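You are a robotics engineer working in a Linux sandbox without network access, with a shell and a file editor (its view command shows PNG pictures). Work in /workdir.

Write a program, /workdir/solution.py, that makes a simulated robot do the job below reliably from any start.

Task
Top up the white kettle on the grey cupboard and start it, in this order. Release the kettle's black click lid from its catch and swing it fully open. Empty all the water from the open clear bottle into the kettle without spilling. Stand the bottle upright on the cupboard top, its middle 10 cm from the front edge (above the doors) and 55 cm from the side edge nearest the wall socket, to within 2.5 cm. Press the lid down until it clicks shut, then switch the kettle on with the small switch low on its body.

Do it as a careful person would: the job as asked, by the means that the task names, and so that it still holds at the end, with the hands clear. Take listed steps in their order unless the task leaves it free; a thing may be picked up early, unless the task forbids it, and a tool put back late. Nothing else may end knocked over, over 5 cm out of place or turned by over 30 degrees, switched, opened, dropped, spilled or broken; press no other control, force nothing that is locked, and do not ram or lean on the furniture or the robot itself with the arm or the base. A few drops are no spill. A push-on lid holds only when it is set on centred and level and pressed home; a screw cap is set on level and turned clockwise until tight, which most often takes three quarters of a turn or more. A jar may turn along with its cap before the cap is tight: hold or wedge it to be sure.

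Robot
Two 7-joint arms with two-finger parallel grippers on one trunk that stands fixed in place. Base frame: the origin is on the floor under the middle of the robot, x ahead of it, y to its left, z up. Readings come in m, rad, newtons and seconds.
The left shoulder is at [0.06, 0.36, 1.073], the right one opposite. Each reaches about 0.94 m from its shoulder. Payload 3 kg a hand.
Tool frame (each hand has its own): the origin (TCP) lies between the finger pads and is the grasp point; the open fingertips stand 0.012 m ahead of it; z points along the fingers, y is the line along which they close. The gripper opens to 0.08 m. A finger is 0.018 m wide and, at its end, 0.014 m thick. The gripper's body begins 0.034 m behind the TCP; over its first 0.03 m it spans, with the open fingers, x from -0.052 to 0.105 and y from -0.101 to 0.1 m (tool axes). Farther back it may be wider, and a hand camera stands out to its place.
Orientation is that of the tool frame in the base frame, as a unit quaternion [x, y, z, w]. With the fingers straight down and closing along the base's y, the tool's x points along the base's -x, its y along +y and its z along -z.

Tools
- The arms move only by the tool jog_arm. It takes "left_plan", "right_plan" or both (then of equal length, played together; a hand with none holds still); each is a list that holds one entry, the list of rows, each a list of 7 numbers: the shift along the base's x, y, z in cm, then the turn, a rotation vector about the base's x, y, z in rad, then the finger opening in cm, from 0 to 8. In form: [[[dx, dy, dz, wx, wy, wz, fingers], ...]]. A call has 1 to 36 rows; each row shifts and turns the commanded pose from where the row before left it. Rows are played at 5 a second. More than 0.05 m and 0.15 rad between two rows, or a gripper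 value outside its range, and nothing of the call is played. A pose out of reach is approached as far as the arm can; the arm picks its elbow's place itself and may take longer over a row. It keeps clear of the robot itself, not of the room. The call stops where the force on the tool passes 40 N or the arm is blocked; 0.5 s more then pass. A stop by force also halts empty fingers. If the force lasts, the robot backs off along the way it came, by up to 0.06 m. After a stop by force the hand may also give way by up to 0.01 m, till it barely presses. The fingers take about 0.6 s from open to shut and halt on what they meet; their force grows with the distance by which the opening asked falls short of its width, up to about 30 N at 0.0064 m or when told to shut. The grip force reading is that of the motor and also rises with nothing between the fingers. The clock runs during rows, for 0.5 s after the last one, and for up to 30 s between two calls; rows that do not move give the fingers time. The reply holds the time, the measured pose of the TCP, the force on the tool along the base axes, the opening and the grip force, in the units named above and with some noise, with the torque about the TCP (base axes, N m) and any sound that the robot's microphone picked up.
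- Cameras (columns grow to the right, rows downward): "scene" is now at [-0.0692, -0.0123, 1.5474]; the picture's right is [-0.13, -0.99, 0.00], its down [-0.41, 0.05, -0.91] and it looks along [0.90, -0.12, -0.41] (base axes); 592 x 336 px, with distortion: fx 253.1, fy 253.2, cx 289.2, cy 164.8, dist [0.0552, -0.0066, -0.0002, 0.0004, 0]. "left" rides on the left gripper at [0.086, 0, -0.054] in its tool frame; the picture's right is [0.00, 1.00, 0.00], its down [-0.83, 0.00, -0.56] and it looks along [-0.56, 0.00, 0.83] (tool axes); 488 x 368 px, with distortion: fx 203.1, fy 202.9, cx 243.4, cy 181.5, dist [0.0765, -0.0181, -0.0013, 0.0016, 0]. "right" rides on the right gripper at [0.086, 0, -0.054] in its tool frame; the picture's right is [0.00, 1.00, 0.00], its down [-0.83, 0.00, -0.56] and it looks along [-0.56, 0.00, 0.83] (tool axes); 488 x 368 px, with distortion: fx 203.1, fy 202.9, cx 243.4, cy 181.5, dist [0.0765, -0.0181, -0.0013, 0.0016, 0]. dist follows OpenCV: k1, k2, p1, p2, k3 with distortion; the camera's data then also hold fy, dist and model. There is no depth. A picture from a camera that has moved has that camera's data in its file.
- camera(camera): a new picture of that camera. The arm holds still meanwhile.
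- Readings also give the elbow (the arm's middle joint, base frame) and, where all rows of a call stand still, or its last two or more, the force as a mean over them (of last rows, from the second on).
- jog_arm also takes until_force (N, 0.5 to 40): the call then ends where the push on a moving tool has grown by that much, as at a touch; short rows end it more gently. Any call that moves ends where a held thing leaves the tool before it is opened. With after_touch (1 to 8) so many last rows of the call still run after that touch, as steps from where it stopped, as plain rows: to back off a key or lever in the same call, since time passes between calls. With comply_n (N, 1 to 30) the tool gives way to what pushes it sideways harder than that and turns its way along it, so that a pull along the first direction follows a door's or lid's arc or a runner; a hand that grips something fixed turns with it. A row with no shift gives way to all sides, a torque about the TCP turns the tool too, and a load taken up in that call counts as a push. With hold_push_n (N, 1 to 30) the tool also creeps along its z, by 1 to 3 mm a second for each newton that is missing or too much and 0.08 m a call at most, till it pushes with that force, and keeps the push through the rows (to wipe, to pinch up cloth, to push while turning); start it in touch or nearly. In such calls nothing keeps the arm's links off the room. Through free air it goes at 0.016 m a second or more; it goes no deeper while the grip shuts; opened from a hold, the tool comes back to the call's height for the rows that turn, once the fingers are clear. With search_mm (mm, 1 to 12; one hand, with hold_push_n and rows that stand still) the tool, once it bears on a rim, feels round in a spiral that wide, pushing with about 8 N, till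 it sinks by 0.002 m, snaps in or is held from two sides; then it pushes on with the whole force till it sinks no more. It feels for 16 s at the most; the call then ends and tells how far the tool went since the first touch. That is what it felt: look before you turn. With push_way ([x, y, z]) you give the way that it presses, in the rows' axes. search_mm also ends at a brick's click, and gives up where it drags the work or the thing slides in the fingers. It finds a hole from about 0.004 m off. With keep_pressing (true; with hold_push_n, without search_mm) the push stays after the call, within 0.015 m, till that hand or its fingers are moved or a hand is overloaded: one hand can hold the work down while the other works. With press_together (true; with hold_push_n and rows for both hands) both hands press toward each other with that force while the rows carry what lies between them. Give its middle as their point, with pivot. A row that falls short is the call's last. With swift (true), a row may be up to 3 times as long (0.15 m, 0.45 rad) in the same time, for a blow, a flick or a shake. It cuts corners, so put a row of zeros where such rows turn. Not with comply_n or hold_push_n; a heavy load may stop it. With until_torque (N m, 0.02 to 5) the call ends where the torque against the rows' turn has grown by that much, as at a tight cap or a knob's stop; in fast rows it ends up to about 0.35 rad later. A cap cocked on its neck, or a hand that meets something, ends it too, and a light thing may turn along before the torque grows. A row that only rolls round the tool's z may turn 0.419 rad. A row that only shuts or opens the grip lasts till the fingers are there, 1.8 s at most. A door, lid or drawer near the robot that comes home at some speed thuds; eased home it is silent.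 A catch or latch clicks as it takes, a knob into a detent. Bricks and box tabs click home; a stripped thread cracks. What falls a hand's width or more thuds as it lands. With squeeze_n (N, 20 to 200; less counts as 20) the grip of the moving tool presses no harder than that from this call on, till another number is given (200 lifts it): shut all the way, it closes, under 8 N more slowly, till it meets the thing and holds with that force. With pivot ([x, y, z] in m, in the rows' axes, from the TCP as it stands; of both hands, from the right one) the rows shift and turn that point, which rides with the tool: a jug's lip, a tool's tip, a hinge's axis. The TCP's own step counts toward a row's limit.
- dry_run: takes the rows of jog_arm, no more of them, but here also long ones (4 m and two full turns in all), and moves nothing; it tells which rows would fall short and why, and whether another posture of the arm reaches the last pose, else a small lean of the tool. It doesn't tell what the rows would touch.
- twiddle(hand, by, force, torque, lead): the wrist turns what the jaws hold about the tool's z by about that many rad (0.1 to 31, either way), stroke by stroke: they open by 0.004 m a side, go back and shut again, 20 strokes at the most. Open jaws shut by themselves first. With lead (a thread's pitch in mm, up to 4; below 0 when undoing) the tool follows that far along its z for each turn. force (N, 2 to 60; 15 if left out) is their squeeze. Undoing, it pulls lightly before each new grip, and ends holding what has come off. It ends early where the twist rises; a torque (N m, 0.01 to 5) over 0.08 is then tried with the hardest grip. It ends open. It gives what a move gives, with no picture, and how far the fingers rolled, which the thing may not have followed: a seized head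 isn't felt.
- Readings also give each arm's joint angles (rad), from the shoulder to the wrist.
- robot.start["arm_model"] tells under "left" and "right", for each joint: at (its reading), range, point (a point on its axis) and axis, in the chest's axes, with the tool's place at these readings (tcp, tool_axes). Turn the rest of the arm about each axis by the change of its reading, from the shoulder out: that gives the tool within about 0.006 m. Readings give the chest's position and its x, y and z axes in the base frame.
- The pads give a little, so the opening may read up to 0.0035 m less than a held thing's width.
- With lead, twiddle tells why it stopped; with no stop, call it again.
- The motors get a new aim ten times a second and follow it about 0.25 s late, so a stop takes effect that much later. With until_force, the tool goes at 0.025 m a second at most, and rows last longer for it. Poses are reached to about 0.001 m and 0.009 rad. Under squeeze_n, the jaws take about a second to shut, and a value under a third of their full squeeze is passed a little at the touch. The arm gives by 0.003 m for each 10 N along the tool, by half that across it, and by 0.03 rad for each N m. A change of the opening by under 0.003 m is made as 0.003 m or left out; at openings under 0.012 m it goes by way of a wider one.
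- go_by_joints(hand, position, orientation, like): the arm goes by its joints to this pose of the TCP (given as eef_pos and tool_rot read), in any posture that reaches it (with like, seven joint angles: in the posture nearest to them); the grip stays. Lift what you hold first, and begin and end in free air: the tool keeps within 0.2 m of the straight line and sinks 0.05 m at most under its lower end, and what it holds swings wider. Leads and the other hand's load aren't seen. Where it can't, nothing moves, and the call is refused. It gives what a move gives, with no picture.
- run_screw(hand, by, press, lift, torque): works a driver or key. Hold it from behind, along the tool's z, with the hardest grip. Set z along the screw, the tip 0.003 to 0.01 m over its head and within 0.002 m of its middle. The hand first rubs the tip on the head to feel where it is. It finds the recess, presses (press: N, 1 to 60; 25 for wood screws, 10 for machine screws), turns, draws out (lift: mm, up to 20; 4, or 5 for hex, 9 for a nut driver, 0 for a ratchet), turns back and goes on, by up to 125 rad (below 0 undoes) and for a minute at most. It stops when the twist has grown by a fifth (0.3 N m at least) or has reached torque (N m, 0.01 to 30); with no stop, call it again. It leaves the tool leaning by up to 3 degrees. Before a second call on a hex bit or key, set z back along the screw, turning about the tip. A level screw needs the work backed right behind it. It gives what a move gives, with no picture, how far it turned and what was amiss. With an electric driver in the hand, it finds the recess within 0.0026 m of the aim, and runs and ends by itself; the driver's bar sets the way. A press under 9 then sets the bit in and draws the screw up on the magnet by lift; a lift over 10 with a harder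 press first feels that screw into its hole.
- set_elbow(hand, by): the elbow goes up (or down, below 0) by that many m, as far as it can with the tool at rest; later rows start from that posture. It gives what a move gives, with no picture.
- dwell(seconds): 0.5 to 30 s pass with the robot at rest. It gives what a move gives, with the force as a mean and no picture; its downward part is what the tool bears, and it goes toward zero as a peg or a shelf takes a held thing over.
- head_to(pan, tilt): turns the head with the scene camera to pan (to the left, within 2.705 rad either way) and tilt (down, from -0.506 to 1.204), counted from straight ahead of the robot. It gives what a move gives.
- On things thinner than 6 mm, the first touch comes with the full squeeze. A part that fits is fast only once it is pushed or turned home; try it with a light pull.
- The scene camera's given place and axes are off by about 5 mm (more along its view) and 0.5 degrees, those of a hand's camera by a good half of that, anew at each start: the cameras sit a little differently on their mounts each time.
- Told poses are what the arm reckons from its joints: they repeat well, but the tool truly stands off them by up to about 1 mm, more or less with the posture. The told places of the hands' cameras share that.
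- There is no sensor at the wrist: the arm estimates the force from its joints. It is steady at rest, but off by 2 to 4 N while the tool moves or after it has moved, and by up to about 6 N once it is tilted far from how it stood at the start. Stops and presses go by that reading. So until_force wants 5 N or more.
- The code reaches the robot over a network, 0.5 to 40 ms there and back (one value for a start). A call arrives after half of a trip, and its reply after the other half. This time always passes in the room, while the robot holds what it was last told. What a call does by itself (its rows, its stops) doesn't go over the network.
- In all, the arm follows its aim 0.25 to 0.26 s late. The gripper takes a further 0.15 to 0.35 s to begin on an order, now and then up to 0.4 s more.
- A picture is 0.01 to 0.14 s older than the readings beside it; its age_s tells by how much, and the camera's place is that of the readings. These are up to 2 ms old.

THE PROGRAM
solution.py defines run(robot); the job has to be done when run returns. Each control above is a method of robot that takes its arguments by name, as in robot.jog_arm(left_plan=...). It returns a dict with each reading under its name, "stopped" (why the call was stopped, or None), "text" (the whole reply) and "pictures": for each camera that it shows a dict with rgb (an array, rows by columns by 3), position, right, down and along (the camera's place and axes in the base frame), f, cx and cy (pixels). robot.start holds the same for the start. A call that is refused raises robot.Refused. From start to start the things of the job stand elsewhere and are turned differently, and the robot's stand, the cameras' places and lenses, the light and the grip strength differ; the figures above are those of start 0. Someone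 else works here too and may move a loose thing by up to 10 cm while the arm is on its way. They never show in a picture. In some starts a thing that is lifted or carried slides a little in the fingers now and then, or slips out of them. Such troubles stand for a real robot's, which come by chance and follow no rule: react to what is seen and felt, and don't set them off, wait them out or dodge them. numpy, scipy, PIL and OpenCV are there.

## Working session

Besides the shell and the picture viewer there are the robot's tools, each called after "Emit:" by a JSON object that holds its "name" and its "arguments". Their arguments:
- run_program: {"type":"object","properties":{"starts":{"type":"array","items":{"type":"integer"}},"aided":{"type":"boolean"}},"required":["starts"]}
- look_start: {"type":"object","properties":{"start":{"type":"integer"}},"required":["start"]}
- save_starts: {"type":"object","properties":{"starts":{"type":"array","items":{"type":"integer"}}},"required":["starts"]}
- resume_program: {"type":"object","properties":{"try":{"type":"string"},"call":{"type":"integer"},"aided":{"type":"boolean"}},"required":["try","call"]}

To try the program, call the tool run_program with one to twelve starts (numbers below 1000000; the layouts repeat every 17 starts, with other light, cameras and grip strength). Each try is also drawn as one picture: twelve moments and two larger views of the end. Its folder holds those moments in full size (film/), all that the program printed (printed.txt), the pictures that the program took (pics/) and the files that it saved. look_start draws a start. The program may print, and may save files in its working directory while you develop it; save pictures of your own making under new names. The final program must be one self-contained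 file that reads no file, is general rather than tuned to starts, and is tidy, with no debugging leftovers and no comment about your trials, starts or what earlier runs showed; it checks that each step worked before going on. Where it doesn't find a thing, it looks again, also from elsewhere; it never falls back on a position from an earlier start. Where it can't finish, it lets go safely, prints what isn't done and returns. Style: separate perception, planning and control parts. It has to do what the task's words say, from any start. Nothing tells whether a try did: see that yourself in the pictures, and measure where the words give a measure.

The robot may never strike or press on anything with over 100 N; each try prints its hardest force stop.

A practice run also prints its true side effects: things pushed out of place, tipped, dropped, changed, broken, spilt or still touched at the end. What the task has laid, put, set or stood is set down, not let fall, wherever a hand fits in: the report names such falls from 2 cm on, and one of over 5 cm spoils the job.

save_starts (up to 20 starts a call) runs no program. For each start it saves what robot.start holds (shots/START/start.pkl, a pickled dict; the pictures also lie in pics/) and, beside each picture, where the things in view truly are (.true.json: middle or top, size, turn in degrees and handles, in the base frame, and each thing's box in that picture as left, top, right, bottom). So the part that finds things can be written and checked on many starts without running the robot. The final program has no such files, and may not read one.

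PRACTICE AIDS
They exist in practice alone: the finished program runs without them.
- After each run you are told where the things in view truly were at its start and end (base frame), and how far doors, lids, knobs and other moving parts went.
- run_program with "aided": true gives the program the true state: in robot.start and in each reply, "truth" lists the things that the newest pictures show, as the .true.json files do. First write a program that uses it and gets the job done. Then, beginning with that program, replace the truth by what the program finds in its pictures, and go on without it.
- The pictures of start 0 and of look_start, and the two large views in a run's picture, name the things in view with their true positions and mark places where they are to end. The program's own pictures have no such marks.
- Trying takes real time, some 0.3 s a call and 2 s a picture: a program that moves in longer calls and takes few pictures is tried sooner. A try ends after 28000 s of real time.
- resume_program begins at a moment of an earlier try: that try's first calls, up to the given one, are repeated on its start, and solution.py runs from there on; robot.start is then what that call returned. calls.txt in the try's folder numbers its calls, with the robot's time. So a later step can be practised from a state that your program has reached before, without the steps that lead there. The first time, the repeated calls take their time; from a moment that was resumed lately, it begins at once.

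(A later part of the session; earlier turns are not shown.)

```bash
cd /workdir && cat dev/p1.py
```

```text
"""Top up the kettle from the bottle and switch it on.

The right hand works the kettle's lid and switch and lends its camera while the left hand
carries the bottle. Lengths are in metres and angles in degrees; poses are 4 x 4 matrices
in the robot's base frame.
"""
import cv2
import numpy as np
from scipy.ndimage import map_coordinates
from scipy.spatial.transform import Rotation

# ======================================================================================
# Geometry
# ======================================================================================

UP = np.array([0.0, 0.0, 1.0])


def pose(position=(0, 0, 0), rotation=np.eye(3)):
    matrix = np.eye(4)
    matrix[:3, :3], matrix[:3, 3] = rotation, position
    return matrix


def turn(axis, angle):
    return Rotation.from_rotvec(np.asarray(axis, float) * np.radians(angle)).as_matrix()


def about(point, axis, angle):
    """The motion that turns things round an axis through a point."""
    rotation = turn(axis, angle)
    return pose(point - rotation @ point, rotation)


def apply(frame, points):
    return np.asarray(points, float) @ frame[:3, :3].T + frame[:3, 3]


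def local(frame, points):
    return (np.asarray(points, float) - frame[:3, 3]) @ frame[:3, :3]


def bearing(vector):
    return np.degrees(np.arctan2(vector[..., 1], vector[..., 0]))


def polar(radius, angle, height=0.0):
    angle = np.radians(angle)
    return np.stack(np.broadcast_arrays(radius * np.cos(angle), radius * np.sin(angle), height), -1)


def circles(*rings, count=36):
    """Points on level circles round the z axis, each given as (radius, height)."""
    return np.vstack([polar(r, np.arange(count) * 360 / count, z) for r, z in rings])


def grid(xs, ys, zs):
    return np.stack(np.meshgrid(xs, ys, zs, indexing="ij"), -1).reshape(-1, 3)


def rod(start, end, radius):
    latitudes = np.radians(np.arange(-75, 76, 30))
    ball = circles(*zip(radius * np.cos(latitudes), radius * np.sin(latitudes)), count=12)
    return np.vstack([ball + start, ball + end])


# ======================================================================================
# Shapes, each in the frame of its own thing
# ======================================================================================

# The hand, in the tool frame. A pad's y counts outward from its gripping face.
FULL_OPENING = 0.08
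CAMERA_MOUNT = pose((0.086, 0, -0.054), turn((0, 1, 0), -34.23) @ turn(UP, 90))
PAD = np.array([(9, 9.4, 9.8), (9, -1.3, 9.7), (-5, -0.1, 11.7), (-9, 0.6, 10.9),
                (-9, 0.3, -4.8), (-9, 8.6, -5), (9, 9.5, -4.3)]) / 1000
FINGER = grid((-0.012, 0.012), (-0.003, 0.017), (-0.007, 0.013))
KNUCKLE = grid((-0.012, 0.012), (0.015, 0.05), (-0.036,))

# The kettle: the origin lies on the cupboard top under its middle, x points to the spout.
RIM_HEIGHT = 0.212
HINGE, HINGE_AXIS, LID_OPEN = np.array([-0.062, 0, 0.215]), np.array([0.0, -1, 0]), 82.0
KNOB = np.array([0.013, 0, 0.240])
KNOB_WIDTH = 0.023
SWITCH_BEARING, SWITCH_RADIUS, SWITCH_HEIGHT = 120.0, 0.1185, 0.042
HANDLE = np.array([(-72, 0, 50), (-109, 0, 59), (-127, 0, 78.5), (-122, 0, 178),
                   (-104, 0, 195), (-62, 0, 193.5)]) / 1000
BODY = circles((0.079, 0.0315), (0.063, 0.2))
BASE = circles((0.09, 0), (0.09, 0.0205))
PADDLE = grid((0.095, 0.125), (-0.012, 0.012), (0.032, 0.041)) @ turn(UP, SWITCH_BEARING).T
BLACK_PARTS = [BASE, PADDLE] + [rod(a, b, 0.0115) for a, b in zip(HANDLE, HANDLE[1:])]
LID_PARTS = [
    np.minimum(circles((0.0545, 0.2085), (0.0587, 0.212), (0.0587, 0.2163), (0.04, 0.2222)),
               (0.0416, 1, 1)),
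    circles((0.0117, 0.2336), (0.0117, 0.2392), (0.0097, 0.2413), count=16) + (0.0125, 0, 0),
    circles((0.0057, 0.22), (0.0057, 0.2336), count=8) + (0.0125, 0, 0)]

# The bottle: the origin lies in the middle of its foot. A yellow ring sits under its mouth.
BOTTLE_RADIUS, BOTTLE_HEIGHT, MOUTH_RADIUS = 0.032, 0.213, 0.0125
BOTTLE_PROFILE = [(BOTTLE_RADIUS, 0), (BOTTLE_RADIUS, 0.13), (0.014, 0.19), (0.0135, BOTTLE_HEIGHT)]
RING_RADIUS, RING_HEIGHT = 0.0157, 0.2
RING = circles((RING_RADIUS, RING_HEIGHT - 0.002), (RING_RADIUS, RING_HEIGHT + 0.002))


# ======================================================================================
# Perception
# ======================================================================================

class Picture:
    """A picture with its camera's geometry. For a hand's camera, opening places the fingers."""

    def __init__(self, data, opening=None, mount_error=np.eye(4)):
        self.rgb = np.asarray(data["rgb"], np.float32)
        self.grey = self.rgb.mean(axis=2)
        self.focal = np.array([data["f"], data.get("fy", data["f"])])
        self.centre = np.array([data["cx"], data["cy"]])
        self.distortion = np.array(data.get("dist", np.zeros(5)), float)
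        told = pose(data["position"], np.column_stack([data["right"], data["down"], data["along"]]))
        self.pose = told @ mount_error
        self.position = self.pose[:3, 3]
        self.tool, self.opening = told @ np.linalg.inv(CAMERA_MOUNT), opening

        balanced = self.rgb / np.median(self.rgb / (self.grey[..., None] + 1), axis=(0, 1))
        red, green, blue = np.moveaxis(balanced, 2, 0)
        self.yellow = 255 * (np.minimum(red, green) - blue) / (red + green + 20)

    def flatten(self, points):
        """Where a lens without distortion would show the points, in focal lengths."""
        points = local(self.pose, points)
        return np.clip(points[..., :2] / np.maximum(points[..., 2:], 0.005), -50, 50)

    def project(self, points):
        x, y = np.moveaxis(np.clip(self.flatten(points), -1.6, 1.6), -1, 0)
        k1, k2, p1, p2, k3 = self.distortion
        r = x * x + y * y
        scale = 1 + r * (k1 + r * (k2 + r * k3))
        return self.centre + self.focal * np.stack(
            [x * scale + 2 * p1 * x * y + p2 * (r + 2 * x * x),
             y * scale + 2 * p2 * x * y + p1 * (r + 2 * y * y)], -1)

    def covered(self, pixels, solids):
        """Which pixels show one of these convex solids."""
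        mask = np.zeros(self.grey.shape, np.uint8)
        for points in solids:
            cv2.fillConvexPoly(mask, cv2.convexHull(self.project(points).round().astype(np.int32)), 1)
        return sample(mask, pixels, order=0) > 0

    def shows(self, pixels):
        """Which pixels lie in the picture and are not hidden by the camera's own hand."""
        within = np.all((pixels >= 2) & (pixels <= np.array(self.grey.shape[::-1]) - 3), axis=-1)
        if self.opening is None:
            return within
        finger = np.vstack([FINGER, KNUCKLE]) + (0, self.opening / 2, 0)
        return within & ~self.covered(pixels, [apply(self.tool, finger * (1, s, 1)) for s in (-1, 1)])


def sample(layer, pixels, order=1):
    return map_coordinates(layer, [pixels[..., 1], pixels[..., 0]], order=order, mode="nearest")


# ---- Fitting shapes to outlines ------------------------------------------------------

def outline(picture, corners):
    """Points along a convex solid's outline, as blends of its corners, and their normals."""
    flat = picture.flatten(corners) * picture.focal
    first = cv2.convexHull(flat.astype(np.float32), returnPoints=False).ravel()
    second = np.roll(first, -1)
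    sides = flat[second] - flat[first]
    lengths = np.linalg.norm(sides, axis=1) + 1e-9
    ends = np.cumsum(lengths)
    count = int(np.clip(ends[-1] / 4, 16, 150))
    along = (np.arange(count) + 0.5) * ends[-1] / count
    side = np.searchsorted(ends, along)
    share = (ends[side] - along) / lengths[side]
    blend = np.zeros((count, len(corners)))
    blend[np.arange(count), first[side]] = share
    blend[np.arange(count), second[side]] += 1 - share
    return blend, sides[side, ::-1] * (1, -1) / lengths[side, None]


def nearest_rise(layer, pixels, normals, reach, least=8.0):
    """How far along each normal the layer steps up, and whether it does so at all."""
    steps = np.arange(-reach - 1.5, reach + 1.6, 0.5)
    line = pixels[:, None] + steps[:, None] * normals[:, None]
    across = (normals[:, ::-1] * (1, -1))[:, None]
    profile = np.mean([sample(layer, line + k * across) for k in (-1, 0, 1)], axis=0)
    rise, steps = profile[:, 4:] - profile[:, :-4], steps[2:-2]
    middle = rise[:, 1:-1]
    peaks = (middle >= rise[:, :-2]) & (middle > rise[:, 2:]) & (middle > least)
    merit = peaks * np.sqrt(np.abs(middle)) * np.exp(-0.5 * (steps[1:-1] / reach) ** 2)
    best = merit.argmax(axis=1) + 1
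    a, b, c = (rise[np.arange(len(best)), best + k] for k in (-1, 0, 1))
    return steps[best] + 0.25 * (a - c) / np.minimum(a - 2 * b + c, -1e-6), peaks.any(axis=1)


def fit_outlines(model, pictures, guess, spread, reaches):
    """Adjust a model's values till its outlines lie on edges in the pictures.

    The spread says how far each value may be from the guess, the reaches how many pixels
    to search in each round. Returns the values and the share of the outlines that was met.
    """
    guess, spread = np.array(guess, float), np.array(spread, float)
    values, edges, sought = guess.copy(), [], 0

    def misses(trial):
        solids = model.solids(trial)
        return np.concatenate([np.sum((picture.project(blend @ solids[part]) - seen) * normals, axis=1)
                               for picture, part, blend, normals, seen in edges])

    for reach in reaches:
        solids, edges, sought = model.solids(values), [], 0
        for picture in pictures:
            for part, corners in enumerate(solids):
                blend, normals = outline(picture, corners)
                pixels = picture.project(blend @ corners)
                beside = pixels + 2.5 * normals
                use = picture.shows(beside) & model.bare(picture, values, part, blend @ corners, beside)
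                offsets, found = nearest_rise(model.layer(picture, part), pixels, normals, reach)
                seen = pixels + offsets[:, None] * normals
                sought += use.sum()
                use &= found
                edges.append((picture, part, blend[use], normals[use], seen[use]))
        for _ in range(3):
            miss = misses(values)
            slope = np.array([(misses(values + step) - miss) * 100 for step in np.diag(spread / 100)])
            weighted = slope / (1 + (miss / (0.3 * reach)) ** 2) / (0.5 + 0.3 * reach) ** 2
            values += spread * np.linalg.solve(weighted @ slope.T + np.eye(len(values)),
                                               (guess - values) / spread - weighted @ miss)
    return values, np.sum(np.abs(misses(values)) < 1.2) / max(sought, model.fewest_points)


# ---- The hands' cameras --------------------------------------------------------------

class PadModel:
    """A hand's dark finger pads. Values: the shift and the turn of its camera on the mount."""
    fewest_points = 60

    def __init__(self, picture, opening):
        self.camera, self.pad = picture.pose, PAD + (0, opening / 2, 0)

    @staticmethod
    def mount_error(values):
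        return pose(values[:3], Rotation.from_rotvec(values[3:]).as_matrix())

    def solids(self, values):
        tool = self.camera @ np.linalg.inv(CAMERA_MOUNT @ self.mount_error(values))
        return [apply(tool, self.pad * (1, side, 1)) for side in (-1, 1)]

    def layer(self, picture, part):
        return picture.grey

    def bare(self, picture, values, part, points, beside):
        return True


def measure_mount(data, opening):
    """How a hand's camera sits on its mount, from where it sees the pads; and how surely."""
    picture = Picture(data)
    model, spread = PadModel(picture, opening), [0.004] * 3 + [0.003] * 3
    values, met = max((fit_outlines(model, [picture], [*shift, 0, 0, 0], spread, (8, 5, 3, 2))
                       for shift in grid((-0.004, 0, 0.004), (-0.004, 0, 0.004), (0,))),
                      key=lambda fit: fit[1])
    return model.mount_error(values), met


# ---- The kettle ----------------------------------------------------------------------

class Kettle:
    """Where the kettle stands and how far its lid is open."""

    def __init__(self, values):
        self.values = np.array(values, float)
        self.foot, self.lid_angle = self.values[:3], self.values[4]
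        self.frame = pose(self.foot, turn(UP, self.values[3]))
        self.rim = self.foot + RIM_HEIGHT * UP

    def with_lid(self, angle):
        return Kettle([*self.values[:4], angle])

    def lid_frame(self, angle):
        return self.frame @ about(HINGE, HINGE_AXIS, angle)

    def solids(self):
        lid = self.lid_frame(self.lid_angle)
        return ([apply(self.frame, part) for part in [BODY] + BLACK_PARTS]
                + [apply(lid, part) for part in LID_PARTS])

    def hides(self, points, eye):
        """Which points lie behind the kettle's body, seen from the eye."""
        toward = (eye - points) / np.linalg.norm(eye - points, axis=1, keepdims=True)
        way = points[:, None] + np.linspace(0.002, 0.2, 25)[:, None] * toward[:, None] - self.foot
        radius = np.interp(way[..., 2], (0.023, RIM_HEIGHT), (0.08, 0.062), left=0, right=0)
        return np.any(np.hypot(way[..., 0], way[..., 1]) < radius, axis=1)


class KettleModel:
    """The kettle's white body and its black parts. Values: x, y, z, heading, lid angle."""
    fewest_points = 80

    def solids(self, values):
        return Kettle(values).solids()

    def layer(self, picture, part):
        return picture.grey if part else -picture.grey

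    def bare(self, picture, values, part, points, beside):
        kettle = Kettle(values)
        if part == 0:
            return points[:, 2] < kettle.foot[2] + 0.12
        others = [solid for i, solid in enumerate(kettle.solids()) if i not in (0, part)]
        return ~picture.covered(beside, others) & ~kettle.hides(points, picture.position)


def kettle_likeness(picture, spots):
    """How much each spot looks like the foot of a white body between a black base and lid."""
    shade = np.log(cv2.GaussianBlur(picture.grey, (0, 0), 1) + 8)
    facing = bearing(picture.position - spots)[:, None]

    def tone(radius, height, angles):
        pixels = picture.project(spots[:, None] + polar(radius, facing + angles, height))
        return sample(shade, pixels, order=0).mean(axis=1)

    body = (tone(0.075, 0.07, (-50, 0, 50)) + tone(0.067, 0.17, (-50, 0, 50))) / 2
    base = tone(0.085, 0.02, (-70, -35, 0, 35, 70))
    lid = tone(0.04, 0.218, (0, 72, 144, 216, 288))
    top = tone(0.115, 0, (-50, 0, 50))
    contrast = np.minimum(body - lid, np.minimum(body, top + 0.3) - base)
    return np.maximum(contrast, 0) * picture.shows(picture.project(spots + 0.06 * UP))


def kettle_heading(pictures, foot):
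    """The heading at which the kettle's handle falls on the darkest pixels."""
    line = np.linspace(HANDLE[1:-2], HANDLE[2:-1], 4).reshape(-1, 3)
    headings, darkness = np.arange(0, 360, 6), []
    for heading in headings:
        kettle = Kettle([*foot, heading, 0])
        points = apply(kettle.frame, line)
        darkness.append(sum(np.sum(
            ~kettle.hides(points, picture.position)
            * (0.7 - sample(picture.grey, picture.project(points)) / np.mean(picture.grey)).clip(-0.2))
            for picture in pictures))
    return headings[np.argmax(darkness)]


def find_kettle(pictures, lid_angle=0.0):
    """Search the space before the robot for the kettle; None if it isn't seen."""
    spots = grid(np.arange(0.4, 1.15, 0.016), np.arange(-0.7, 0.7, 0.016), np.arange(0.68, 1.05, 0.016))
    likeness, fits = sum(kettle_likeness(picture, spots) for picture in pictures), []
    for _ in range(3):
        foot = spots[likeness.argmax()]
        likeness[np.linalg.norm(spots - foot, axis=1) < 0.05] = 0
        guess = [*foot, kettle_heading(pictures, foot), lid_angle]
        fits.append(fit_outlines(KettleModel(), pictures, guess, (0.02, 0.02, 0.02, 10, 1), (8, 5, 3, 2)))
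    values, met = max(fits, key=lambda fit: fit[1])
    return Kettle(values) if met > 0.35 else None


def track_kettle(picture, kettle, doubt, lid_angles=()):
    """Refit a kettle that is known to within doubt; its lid may be at any of these angles."""
    distance = np.linalg.norm(kettle.rim - picture.position)
    reach = max(4, round(1.5 * doubt * picture.focal[0] / distance))
    spread = (doubt, doubt, doubt, 400 * doubt, 3)
    values, met = max((fit_outlines(KettleModel(), [picture], kettle.with_lid(angle).values, spread,
                                    (reach, (reach + 2) // 2, 3, 2))
                       for angle in (kettle.lid_angle, *lid_angles)), key=lambda fit: fit[1])
    return Kettle(values) if met > 0.5 else None
```

```bash
cd /workdir && cat dev/p1b.py
```

```text
def lamp_lit(picture, kettle):
    """Whether the lamp on the black switch paddle shines."""
    patch = grid(np.linspace(0.102, 0.12, 19), np.linspace(-0.007, 0.007, 15), (0.033,))
    pixels = picture.project(apply(kettle.frame, patch @ turn(UP, SWITCH_BEARING).T))
    tones = sample(picture.grey, pixels)
    return picture.shows(pixels).all() and tones.max() > np.median(tones) + 70


# ---- The cupboard top ----------------------------------------------------------------
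# Its frame has x pointing away from the front edge and y along that edge to the left.

def rectified(picture, frame, xs, ys, solids=()):
    """The colours on a level plane at these x (rows) and y (columns), and which are in view."""
    pixels = picture.project(apply(frame, grid(xs, ys, (0,)))).reshape(len(xs), len(ys), 2)
    colours = np.stack([sample(picture.rgb[..., c], pixels) for c in range(3)], -1)
    return colours, picture.shows(pixels) & ~picture.covered(pixels, solids)


def find_front_edge(picture, frame, depths, headings, span):
    """Slide and turn the frame onto the thin dark gap between the top and the doors."""
    xs, ys = np.arange(*depths, 0.001), np.arange(*span, 0.01)
    best, found = 0.03, None
    for heading in headings:
        turned = frame @ pose(rotation=turn(UP, heading))
        colours, seen = rectified(picture, turned, xs, ys)
        shade = np.log(colours.mean(axis=2) + 8)
        groove = (np.minimum(shade[:-12], shade[12:]) - shade[6:-6]).clip(-0.1, 0.4)
        seen = seen[:-12] & seen[12:]
        depth = np.sum(groove * seen, axis=1) / np.maximum(seen.sum(axis=1), len(ys) / 2)
        if depth.max() > best:
            best, found = depth.max(), turned @ pose((xs[6 + depth.argmax()], 0, 0))
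    return found


def find_side_edge(picture, frame, kettle):
    """Slide a frame on the front edge to the corner at the kettle's end of the cupboard.

    The kettle hangs on a short cord, so this is the end of the wall socket. Also returns the
    sign of y toward the other end.
    """
    middle, xs = local(frame, kettle.foot)[1], np.arange(0.03, 0.35, 0.005)
    best, found = 0.04, None
    for inward in (1, -1):
        ys = middle - inward * np.arange(0.1, 0.35, 0.001)
        colours, seen = rectified(picture, frame, xs, ys, kettle.solids())
        shade = np.log(cv2.blur(colours, (3, 3)) + 8)
        steps = np.linalg.norm(shade[:, 6:] - shade[:, :-6], axis=2)
        seen = seen[:, 6:] & seen[:, :-6]
        for y, step, usable in zip(ys[3:-3], steps.T, seen.T):
            strength = np.percentile(step[usable], 20) if usable.sum() >= 25 else 0
            if strength > best:
                best, found = strength, (frame @ pose((0, y, 0)), inward)
    return found


def find_clutter(picture, spot, bottle):
    """Points round a spot on the top where something other than the bottle lies."""
    xs = np.arange(-0.06, 0.061, 0.002)
    colours, seen = rectified(picture, pose(spot), xs, xs, [circles((0.04, -0.005), (0.04, 0.22)) + bottle])
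    if seen.mean() < 0.2:
        return np.empty((0, 3))
    shade = np.log(colours + 8)
    odd = np.linalg.norm(shade - np.median(shade[seen], axis=0), axis=2) > 0.35
    return spot + grid(xs, xs, (0,))[(odd & seen).ravel()]


# ---- The bottle ----------------------------------------------------------------------

class RingModel:
    """The near half of the bottle's yellow ring. Values: where its foot is in a frame."""
    fewest_points = 8

    def __init__(self, frame):
        self.frame = frame

    def solids(self, values):
        return [apply(self.frame, RING + values)]

    def layer(self, picture, part):
        return -picture.yellow

    def bare(self, picture, values, part, points, beside):
        toward = polar(1, bearing(local(self.frame, picture.position) - values))
        return (local(self.frame, points) - values) @ toward > -0.3 * RING_RADIUS


def ring_likeness(picture, frame, feet):
    """How well a bottle's ring fits the picture for each place of its foot in the frame."""
    facing = bearing(local(frame, picture.position) - feet)[:, None]

    def tones(radius, angles, rise):
        points = feet[:, None] + polar(radius, facing + angles, RING_HEIGHT + rise)
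        pixels = picture.project(apply(frame, points))
        return sample(picture.yellow, pixels) * picture.shows(pixels)

    ring = tones(RING_RADIUS - 0.001, np.linspace(-85, 85, 7), 0)
    ends = tones(RING_RADIUS + 0.006, (-90, 90), 0)
    under = tones(RING_RADIUS + 0.004, (-40, 0, 40), -0.008)
    return (ring.mean(axis=1) + ring.min(axis=1)) / 2 - np.c_[ends, under].max(axis=1).clip(0)


def find_ring(picture, frame, feet, spread):
    """The bottle's foot in a frame with z along the bottle; None if its ring isn't seen."""
    likeness = ring_likeness(picture, frame, feet)
    if likeness.max() < 14:
        return None
    foot, met = fit_outlines(RingModel(frame), [picture], feet[likeness.argmax()], spread, (4, 3, 2))
    return foot if met > 0.6 else None


def find_standing_bottle(picture, middle, extent):
    """The foot of the bottle where it stands on the top, within extent of the middle."""
    offsets = np.arange(-extent, extent, 0.0025)
    feet = middle + grid(offsets, offsets, (0,))
    feet = feet[picture.shows(picture.project(feet + RING_HEIGHT * UP))]
    return find_ring(picture, pose(), feet, (0.01, 0.01, 0.0012)) if len(feet) else None


def find_held_bottle(picture, expected):
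    """How far the bottle is from its expected pose in the hand, in its own axes."""
    sideways = np.arange(-0.008, 0.0081, 0.002)
    feet = grid(sideways, sideways, np.arange(-0.06, 0.03, 0.001))
    foot = find_ring(picture, expected, feet, (0.003, 0.003, 0.01))
    return foot
```

```bash
cd /workdir && cat dev/ctl0.py dev/collect.py
```

```text
import pickle
import cv2
import numpy as np
from scipy.spatial.transform import Rotation
np.set_printoptions(precision=4,suppress=True,linewidth=200)
UP = np.array([0.0, 0.0, 1.0])
CAMERA_IN_TOOL = np.array([0.086, 0.0, -0.054])

def pose(position=(0, 0, 0), rotation=np.eye(3)):
    m = np.eye(4); m[:3, :3], m[:3, 3] = rotation, position
    return m
def turn(axis, degrees):
    return Rotation.from_rotvec(np.asarray(axis, float) * np.radians(degrees)).as_matrix()
def apply(m, points):
    return np.asarray(points, float) @ m[:3, :3].T + m[:3, 3]
def about(point, axis, degrees):
    r = turn(axis, degrees)
    return pose(point - r @ point, r)
def shifted(m, by):
    return pose(by) @ m
def backed(m, d):
    return m @ pose((0, 0, -d))
def aim(heading, pitch, roll=0.0):
    level = np.array([[0.0, 0, 1], [0, -1, 0], [1, 0, 0]])
    return turn(UP, heading) @ turn((0, 1, 0), pitch) @ level @ turn(UP, roll)
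def gap(a, b):
    return b[:3, 3] - a[:3, 3], Rotation.from_matrix(b[:3, :3] @ a[:3, :3].T).as_rotvec()

class Hand:
    def __init__(self, robot, side):
        self.robot, self.side = robot, side
        self._read(robot.start)
        self.target, self.opening = self.pose, min(self.width, 0.08)
    def _read(self, reply):
        s = self.side; self.reply = reply
        self.pose = pose(reply[s + "_eef_pos"], Rotation.from_quat(reply[s + "_tool_rot"]).as_matrix())
        self.force = np.array(reply[s + "_force"]); self.width = reply[s + "_width"]
        self.stopped = reply["stopped"]
        self.heard = [x for x in reply["text"].split("\n") if x.startswith("heard")]
    def log(self, tag):
        l, h = self.reply, self.side
        d, w = gap(self.pose, self.target)
        print(tag, 't', l['t'], h[0], l[h+'_eef_pos'], 'e %.1f %.3f' % (np.linalg.norm(d)*1e3, np.linalg.norm(w)), 'F', l[h+'_force'], 'w', l[h+'_width'], l[h+'_grip_force'], 'q', np.round(l[h+'_joint angles'], 1).tolist(), (l['stopped'] or '')[:90], self.heard or '')
    def follow(self, way, step=0.04, swing=0.12, tag='', **options):
        rows, at = [], self.target
        for to in way:
            d, w = gap(at, to)
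            n = max(1, int(np.ceil(max(np.linalg.norm(d) / step, np.linalg.norm(w) / swing) - 1e-6)))
            rows += [np.r_[100 * d / n, w / n, 100 * self.opening].tolist()] * n
            at = to
        for i in range(0, len(rows), 36):
            self._read(self.robot.jog_arm(**{self.side + "_plan": [rows[i:i + 36]]}, **options))
            if self.stopped: break
        self.target = at
        self.log(tag)
        d, w = gap(self.pose, at)
        if self.stopped or "comply_n" in options or np.linalg.norm(d) > 0.004 or np.linalg.norm(w) > 0.03:
            self.target = self.pose
    def move(self, to, **k): self.follow([to], **k)
    def fingers(self, opening, **k):
        self.opening = opening; self.follow([self.target], tag='fingers', **k)
    def by_joints(self, to, like):
        self._read(self.robot.go_by_joints(hand=self.side, position=to[:3, 3].tolist(), orientation=Rotation.from_matrix(to[:3, :3]).as_quat().tolist(), like=list(like)))
        self.target = to; self.log('joints'); self.target = self.pose
    def rest(self, s):
        self._read(self.robot.dwell(seconds=s)); self.log('rest')

PROFILE = [(0.0, 0.032), (0.13, 0.032), (0.19, 0.014), (0.213, 0.0135)]
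def load_points(held):
    hs = np.linspace(0, 0.213, 28); rs = np.interp(hs, *zip(*PROFILE)); a = np.linspace(0, 2*np.pi, 16, endpoint=False)
    b = np.array([[r*np.cos(t), r*np.sin(t), h] for h, r in zip(hs, rs) for t in a])
    box = lambda x, y, z: np.stack(np.meshgrid(np.linspace(*x), np.linspace(*y), np.linspace(*z)), -1).reshape(-1, 3)
    return np.vstack([apply(held, b), box((-0.034, 0.032, 7), (-0.104, 0.104, 21), (-0.13, -0.034, 6)), box((0.064, 0.106, 3), (-0.021, 0.021, 3), (-0.08, -0.034, 3)), box((-.009,.009,2),(-.055,.055,2),(-.034,.012,3))])
def pour_way(kettle, held, tilts, heading=8.0):
    pts = load_points(held); out = []
    mouth = apply(held, (0, 0, 0.213)) + (0, 0.0125, 0)
    toward = turn(UP, heading) @ (0, -1, 0)
    for t in tilts:
        r = aim(heading, 0, t)
        lip = apply(kettle, (0, 0, 0.212)) - toward * np.interp(t, (80, 115), (0.028, 0.018))
        m = pose(lip - r @ mouth, r)
        k = apply(np.linalg.inv(kettle) @ m, pts)
        rad = np.hypot(k[:, 0], k[:, 1]); az = np.abs(np.degrees(np.arctan2(k[:, 1], k[:, 0])))
        out_by = rad - np.interp(az, (0, 40), (0.081, 0.066))
        need = 0.212 + 0.015 - k[:, 2] - 8 * np.maximum(0, out_by - 0.012)
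        out.append(shifted(m, UP * max(0.022, need.max())))
    return out
LOG=open('log.txt','w')
import builtins
def print(*a): builtins.print(*a,file=LOG,flush=True)
def run(robot):
    L, R = Hand(robot, 'left'), Hand(robot, 'right')
    rec = []; T = {t['name']: t for t in robot.start['truth']}
    def keep(tag, c, p):
        p = dict(p); p['rgb'] = cv2.imencode('.png', p['rgb'])[1]
        rec.append(dict(tag=tag, cam=c, pic=p, truth=dict(T), left=(L.pose, L.width), right=(R.pose, R.width)))
    for c, p in robot.start['pictures'].items(): keep('start', c, p)
    def look(tag, c):
        r = robot.camera(camera=c); T.update({t['name']: t for t in r['truth']}); keep(tag, c, r['pictures'][c])
        b = T['water bottle']; seen = 'water bottle' in [t['name'] for t in r['truth']]
        print('   LOOK', tag, 'lid', T['kettle lid']['now'], 'K', T['kettle']['centre'], T['kettle']['yaw'], 'B', b['centre'], b['tilt'], 'inhand', apply(np.linalg.inv(L.pose), b['centre']).round(3) if seen else None)
    def kettle():
        l = T['kettle lid']; a = np.array(l['axis']); yaw = np.degrees(np.arctan2(a[1], a[0])) + 90
        return pose(l['pivot'], turn(UP, yaw)) @ pose((0.062, 0, -0.215))
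    def view(at, r): return pose(np.array(at) - r @ CAMERA_IN_TOOL, r)
    HINGE = np.array([-0.062, 0, 0.215]); AX = (0, -1, 0)
    def knob(k, a): return k @ about(HINGE, AX, a) @ pose((0.013, 0, 0.240), aim(-110, 52, 180))
    try:
        robot.head_to(pan=0.1, tilt=0.65); look('head', 'scene')
        k = kettle(); top = apply(k, (0, 0, 0.212))
        R.move(view(top + (-0.22, -0.03, 0.15), aim(8, 70, 180))); look('over', 'right')
        R.move(backed(knob(k, 0), 0.06)); look('pre', 'right')
        R.opening = 0.05; R.move(knob(k, 0), step=0.02); look('at', 'right')
        R.fingers(0, squeeze_n=25)
        R.follow([knob(k, a) for a in np.linspace(0, 80, 21)[1:]], step=0.01, comply_n=4, tag='swing'); look('swung', 'right')
        k = kettle(); h = apply(k, HINGE); ax = k[:3, :3] @ AX
        R.follow([about(h, ax, a) @ R.target for a in np.linspace(0, 6, 7)[1:]], until_force=5, tag='stop')
        R.fingers(0.05); R.opening = 0.05
        R.move(backed(R.target, 0.06), step=0.02); look('opened', 'right')
        R.opening = 0.08
        R.follow([shifted(R.target, (-0.05, 0, 0.02)), view(top + (-0.24, -0.09, 0.15), aim(25, 58, 180))]); look('watch', 'right')
        k = kettle()
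        def grasp(at):
            at = np.array(at); return pose((at[0], at[1], 0.94), aim(np.degrees(np.arctan2(at[1] - 0.36, at[0] - 0.06)) + 29, 0)) @ pose((0, 0, -0.003))
        B = lambda: T['water bottle']['centre']
        L.by_joints(shifted(backed(grasp(B()), 0.15), (0, 0, 0.28)), [0.44, -0.35, 0.15, 2.45, -1.96, 0.93, -0.9]); look('b0', 'left')
        for attempt in range(4):
          for tries in range(4):
            b0 = np.array(B()); ok = True
            for i, (d, up) in enumerate([(0.16, 0.10), (0.10, 0.055), (0.05, 0.04), (0, 0)]):
                L.move(shifted(backed(grasp(b0), d), (0, 0, up)), step=0.04 if i < 2 else 0.02); look('b%d' % (i + 1), 'left')
                if np.linalg.norm(B() - b0) > 0.003:
                    print('MOVED at', i, b0, B()); ok = False
                    L.move(backed(L.target, max(0, 0.16 - d))); break
            if ok: break
          L.rest(0.5); L.fingers(0); look('gripped', 'left')
          L.move(shifted(L.target, (0, 0, 0.03)), step=0.01); L.rest(0.5); look('lifted', 'left'); look('lifted', 'right')
          if B()[2] > 0.985: break
          print('SLIPPED')
          L.move(shifted(L.target, (0, 0, -0.03)), step=0.003, until_force=6)
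          for w in (0.0615, 0.0645, 0.068): L.opening = w; L.follow([L.target] * 2)
          L.fingers(0.08); L.move(backed(L.target, 0.1), step=0.02); look('again', 'left')
        held = pose((-0.08, 0, 0.003), aim(0, 0).T)
        tilts = np.arange(25, 125.1, 0.625); way = pour_way(k, held, tilts)
        ready = pose(way[0][:3, 3] + (-0.04, 0.10, -0.03), aim(8, 0))
        up = L.target.copy(); up[2, 3] = 1.06
        L.follow([up, ready], step=0.025); look('ready', 'right'); look('ready', 'left')
        L.follow([shifted(way[0], (-0.01, 0.06, 0)), way[0]], step=0.02, swing=0.05); look('p25', 'right')
        L.follow(way[2:49:2], step=0.01); look('p55', 'right')
        for i in range(48, 160, 16):
            L.follow(way[i + 1:i + 17], step=0.01); look('p%d' % tilts[i + 16], 'right')
        L.rest(2); look('empty', 'left')
        L.follow(way[::-8][1:] + [shifted(way[0], (-0.01, 0.06, 0)), ready], step=0.03, swing=0.1); look('back', 'right')
        c = T['drinks cupboard top']['top'] if 'drinks cupboard top' in T else top + (0.017, 0.302, 0)
        g = grasp((c[0] - 0.112, c[1] + 0.05))
        L.follow([shifted(g, (0, 0, 0.12)), shifted(g, (0, 0, 0.025))], step=0.03); look('over_goal', 'right'); look('over_goal', 'left'); look('over_goal', 'scene')
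        L.move(shifted(g, (0, 0, -0.015)), step=0.003, until_force=6)
        for w in (0.0615, 0.0645, 0.068): L.opening = w; L.follow([L.target] * 2)
        L.fingers(0.08); look('released', 'left')
        L.follow([backed(L.target, 0.06), shifted(backed(L.target, 0.11), (0, 0, 0.03))], step=0.02); look('placed', 'left')
        print('GOAL ERR', np.array(B())[:2] - (c[0] - 0.112, c[1] + 0.05))
        L.move(shifted(backed(L.target, 0.03), (0, 0.03, 0.2)))
        k = kettle(); a0 = T['kettle lid']['now']
        R.follow([shifted(backed(knob(k, a0), 0.06), (-0.05, 0, 0.02)), backed(knob(k, a0), 0.06)]); look('pre2', 'right')
        R.opening = 0.05; R.move(knob(k, a0), step=0.02); R.fingers(0)
        R.follow([knob(k, a) for a in np.linspace(a0, 8, 19)[1:]], step=0.01, comply_n=4, tag='swing')
        R.move(shifted(R.target, (0, 0, -0.02)), step=0.002, until_force=9, tag='press')
        R.fingers(0.05); R.move(backed(R.target, 0.06), step=0.02); look('shut', 'right')
        k = kettle(); s = k @ pose(turn(UP, 120) @ (0.1185, 0, 0.057), aim(-60, 60, 180))
        R.opening = 0
        out = -(s[:3, 2] * (1, 1, 0)) * 2
        R.follow([shifted(s, out * 0.06 + (0, 0, 0.21)), shifted(s, out * 0.04 + (0, 0, 0.06))]); look('switch', 'right')
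        R.move(shifted(s, (0, 0, 0.012)), step=0.02)
        R.move(shifted(s, (0, 0, -0.014)), step=0.002, until_force=6, tag='switch')
        R.follow([shifted(s, (0, 0, 0.015)), shifted(s, out * 0.04 + (0, 0, 0.06))], step=0.02); look('on', 'right')
        R.move(shifted(s, out * 0.12 + (0, 0, 0.2)))
    finally:
        pickle.dump(rec, open('rec.pkl', 'wb'))
```

```bash
cd /workdir && cat dev/rec.py dev/t_ket.py dev/t_ring.py dev/t_top.py dev/mont.py dev/kin.py; cat runs/012_start23/log.txt 2>/dev/null | cut -c1-220 || cat runs/012_start23/printed.txt | cut -c1-220
```

```text
import pickle, cv2, numpy as np
def loadrec(run):
    rec=pickle.load(open('runs/%s/rec.pkl'%run,'rb'))
    for r in rec: r['pic']['rgb']=cv2.imdecode(r['pic']['rgb'],1)
    return rec
import glob,os
RUNS=[os.path.basename(d) for d in sorted(glob.glob('runs/01[123]*'))]
def get(rec,tag,cam,n=0): return [r for r in rec if r['tag']==tag and r['cam']==cam][n]
import sys; sys.path.insert(0,'dev')
import p1; from p1 import *; from rec import *; import pickle,time
np.set_printoptions(precision=1,suppress=True,linewidth=200)
LAST=[]
_f=p1.fit_outlines
def spy(*a):
    r=_f(*a); LAST.append(r[1]); return r
p1.fit_outlines=spy
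def ktruth(T):
    l=T['kettle lid']; a=np.array(l['axis']); yaw=np.degrees(np.arctan2(a[1],a[0]))+90
    k=pose(l['pivot'],turn(UP,yaw))@pose(-HINGE); return np.r_[k[:3,3],yaw,l['now']]
def err(k,T):
    if k is None: return 'NONE'
    e=(k.values-ktruth(T))*(1e3,1e3,1e3,1,1); e[3]=(e[3]+180)%360-180; return e
def mounts(run,rec):
    try: C=pickle.load(open('/tmp/cal2.pkl','rb'))
    except Exception: C={}
    if run not in C:
        C[run]={'scene':np.eye(4)}
        for cam,tags in (('right',('start','over')),('left',('start','b0','b1'))):
            C[run][cam]=max((measure_mount(get(rec,t,cam)['pic'],get(rec,t,cam)[cam][1]) for t in tags),key=lambda f:f[1])[0]
        pickle.dump(C,open('/tmp/cal2.pkl','wb'))
    return C[run]
def P(r,C): return Picture(r['pic'],r[r['cam']][1] if r['cam']!='scene' else None,C[r['cam']])
if __name__=='__main__':
  for run in RUNS:
    rec=loadrec(run);C=mounts(run,rec);LAST.clear();t=time.time()
    k=find_kettle([P(r,C) for r in rec[:3]]); s='%s %s %s %.1fs'%(run[9:],err(k,rec[0]['truth']),np.round(LAST,2).tolist(),time.time()-t)
    for tag,doubt,lid in (('over',.01,None),('pre',.003,None),('opened',.003,82),('watch',.003,None),('pre2',.003,None),('shut',.003,0),('switch',.003,None)):
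        r=get(rec,tag,'right');LAST.clear()
        k2=track_kettle(P(r,C),k if lid is None else k.with_lid(lid),doubt); k=k2 or k
        s+='\n    %s %s %.2f'%(tag,err(k2,r['truth']),LAST[-1]) if tag in ('over','watch') else ' | %s %s %.2f'%(tag,err(k2,r['truth']),LAST[-1])
    print(s)
import sys; sys.path.insert(0,'dev')
from t_ket import *
exec(open('dev/p1b.py').read(),p1.__dict__); from p1 import *
from mont import mont
class M(RingModel):
    def solids(s,v): return [circles((v[3],-v[4]),(v[3],v[4]))+v[:3]]
ims=[];R={}
for run in RUNS[1:]:
    rec=loadrec(run);C=mounts(run,rec)
    for tag,cam in (('start','left'),('b0','left'),('b1','left'),('b2','left'),('b3','left'),('placed','left')):
        r=get(rec,tag,cam);p=P(r,C); tr=np.array(r['truth']['water bottle']['centre'])-(0,0,0.106)
        v,met=fit_outlines(M(),[p],[*tr[:2],0.86+0.2,0.017,0.0025],(0.001,0.001,0.005,0.002,0.001),(8,4,2,2))
        R.setdefault(tag,[]).append(np.r_[(v-[*tr[:2],0.86,0,0])*1e3,met*100])
        if run in RUNS[2:5]:
            c=p.project(v[:3]); S=6 if tag in('start','b0','b1') else 3
            h=150//S
            im=cv2.getRectSubPix(p.rgb[:,:,::-1].copy(),(2*h,h*4//3),tuple(c.tolist())); y=cv2.getRectSubPix(p.yellow.astype(np.float32),(2*h,h*4//3),tuple(c.tolist()))
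            im=np.vstack([im,np.repeat((y*2+30).clip(0,255)[...,None],3,2)]); im=cv2.resize(im,None,fx=S,fy=S,interpolation=cv2.INTER_CUBIC).clip(0,255).astype(np.uint8)
            pts=M().solids(v)[0]; b,n=outline(p,pts)
            for q in p.project(b@pts): cv2.circle(im,tuple(((q-c+(h,h*4//3/2))*S).round().astype(int).tolist()),1,(0,0,255),-1)
            ims.append(im)
for k,v in R.items(): print(k,np.mean(v,0),np.std(v,0))
cv2.imwrite('/tmp/a.png',mont(ims,6))
import sys; sys.path.insert(0,'dev')
from t_ket import *
exec(open('dev/p1b.py').read(),p1.__dict__); from p1 import *
from mont import mont
ims=[]
for run in RUNS:
    rec=loadrec(run);C=mounts(run,rec);T=rec[0]['truth']
    k=track_kettle(P(get(rec,'over','right'),C),Kettle(ktruth(T)),.003)
    corner=ktruth(T)[:3]+(-0.195,-0.198,0)
    s=run[9:]
    F=pose(corner+(0,0.2,0))
    for tag in ('start','over','watch'):
        e=find_side_edge(P(get(rec,tag,'right'),C),F,k.with_lid(82 if tag=='watch' else 0))
        s+=' NONE' if e is None else ' %.0f/%d'%((apply(e[0],(0.17,0,0))-corner)[1]*1e3,e[1])
    s+=' ||'
    goal=corner+(0.1,0.55,0); goal[2]=k.foot[2]
    for tag,cam in (('start','left'),('start','right'),('b0','left'),('b1','left'),('b2','left'),('b3','left'),('placed','left')):
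        r=get(rec,tag,cam);p=P(r,C);LAST.clear(); tr=np.array(r['truth']['water bottle']['centre'])-(0,0,0.1065)
        mid=goal+(0.1,0,0); ext=0.35
        b=find_standing_bottle(p,mid,ext)
        o=np.arange(-ext,ext,0.0025); feet=mid+grid(o,o,(0,))
        L=ring_likeness(p,pose(),feet); far=np.linalg.norm(feet-tr,axis=1)>0.04
        s+=' %s %d/%d %.1f |'%('NONE' if b is None else ((b-tr)[:2]*1e3).round().astype(int),L[~far].max(),L[far].max(),LAST[-1] if LAST else 0)
        if tag in('b0','b1'):
            xs=np.arange(-0.06,0.061,0.002); col,seen=rectified(p,pose(goal),xs,xs); im=cv2.resize(col[::-1,::-1,::-1].astype(np.uint8),None,fx=3,fy=3)
            for q in find_clutter(p,goal,tr)-goal: cv2.circle(im,(int((0.06-q[1])/0.002*3+1),int((0.06-q[0])/0.002*3+1)),1,(0,0,255),-1)
            cv2.circle(im,(91,91),48,(255,255,0),1); ims.append(im)
    print(s)
cv2.imwrite('/tmp/a.png',mont(ims,8))
import sys, cv2, numpy as np
def mont(files, cols, scale=1.0, labels=None):
    ims=[cv2.imread(f) if isinstance(f,str) else f for f in files]
    ims=[cv2.resize(i,None,fx=scale,fy=scale,interpolation=cv2.INTER_CUBIC if scale>1 else cv2.INTER_AREA) if scale!=1 else i.copy() for i in ims]
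    h=max(i.shape[0] for i in ims); w=max(i.shape[1] for i in ims)
    rows=(len(ims)+cols-1)//cols
    out=np.zeros((rows*h,cols*w,3),np.uint8)
    for k,i in enumerate(ims):
        if labels: cv2.putText(i,str(labels[k]),(3,14),0,0.5,(0,255,255),1)
        out[k//cols*h:k//cols*h+i.shape[0],k%cols*w:k%cols*w+i.shape[1]]=i
    return out
if __name__=='__main__':
    o,cols,sc=sys.argv[1],int(sys.argv[2]),float(sys.argv[3])
    fs=sys.argv[4:]
    cv2.imwrite(o,mont(fs,cols,sc,[f[-32:] for f in fs]))
import numpy as np, pickle
from scipy.spatial.transform import Rotation as Rot
np.set_printoptions(precision=3,suppress=True,linewidth=200)
st=pickle.load(open('/workdir/shots/0/start.pkl','rb'))
CH=np.array([0,0,1.073])
def rod(a,t):
    K=np.array([[0,-a[2],a[1]],[a[2],0,-a[0]],[-a[1],a[0],0]])
    return np.eye(3)+np.sin(t)*K+(1-np.cos(t))*K@K
class Arm:
    def __init__(s,side):
        m=st['arm_model'][side]
        s.at=np.array(m['at']);s.rng=np.array(m['range']);s.pt=np.array(m['point'])+CH;s.ax=np.array(m['axis']);s.ax/=np.linalg.norm(s.ax,axis=1)[:,None]
        s.tcp=np.array(m['tcp'])+CH;s.R=Rot.from_matrix(np.array(m['tool_axes']).T).as_matrix()
    def fk(s,q):
        R=np.eye(3);t=np.zeros(3);P=[];A=[]
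        for i in range(7):
            P.append(R@s.pt[i]+t);A.append(R@s.ax[i])
            Ri=rod(s.ax[i],q[i]-s.at[i]);t=t+R@(s.pt[i]-Ri@s.pt[i]);R=R@Ri
        return R@s.tcp+t,R@s.R,np.array(P),np.array(A)
    def ik(s,p,R,q0,n=100,mid=0.05):
        q=np.array(q0,float);m=s.rng.mean(1);h=(s.rng[:,1]-s.rng[:,0])/2
        for k in range(n):
            pp,RR,P,A=s.fk(q)
            e=np.r_[p-pp,0.3*Rot.from_matrix(R@RR.T).as_rotvec()]
            J=np.vstack([np.cross(A,pp-P).T,0.3*A.T])
            Ji=J.T@np.linalg.inv(J@J.T+1e-4*np.eye(6))
            dq=Ji@e+(np.eye(7)-Ji@J)@(-mid*((q-m)/h)**5*(k<n-10))
            dq*=min(1,0.2/max(abs(dq).max(),1e-9))
            q=np.clip(q+dq,s.rng[:,0],s.rng[:,1])
        return q,np.linalg.norm(e)
def frame(yaw,pitch,roll=0):
    """z: heading yaw, pitched down; x (camera) up at roll 0"""
    yaw,pitch,roll=np.radians([yaw,pitch,roll])
    z=np.array([np.cos(yaw)*np.cos(pitch),np.sin(yaw)*np.cos(pitch),-np.sin(pitch)])
    y=np.array([np.sin(yaw),-np.cos(yaw),0]);x=np.cross(y,z)
    return np.c_[x,y,z]@rod(np.array([0,0,1.]),roll)
```

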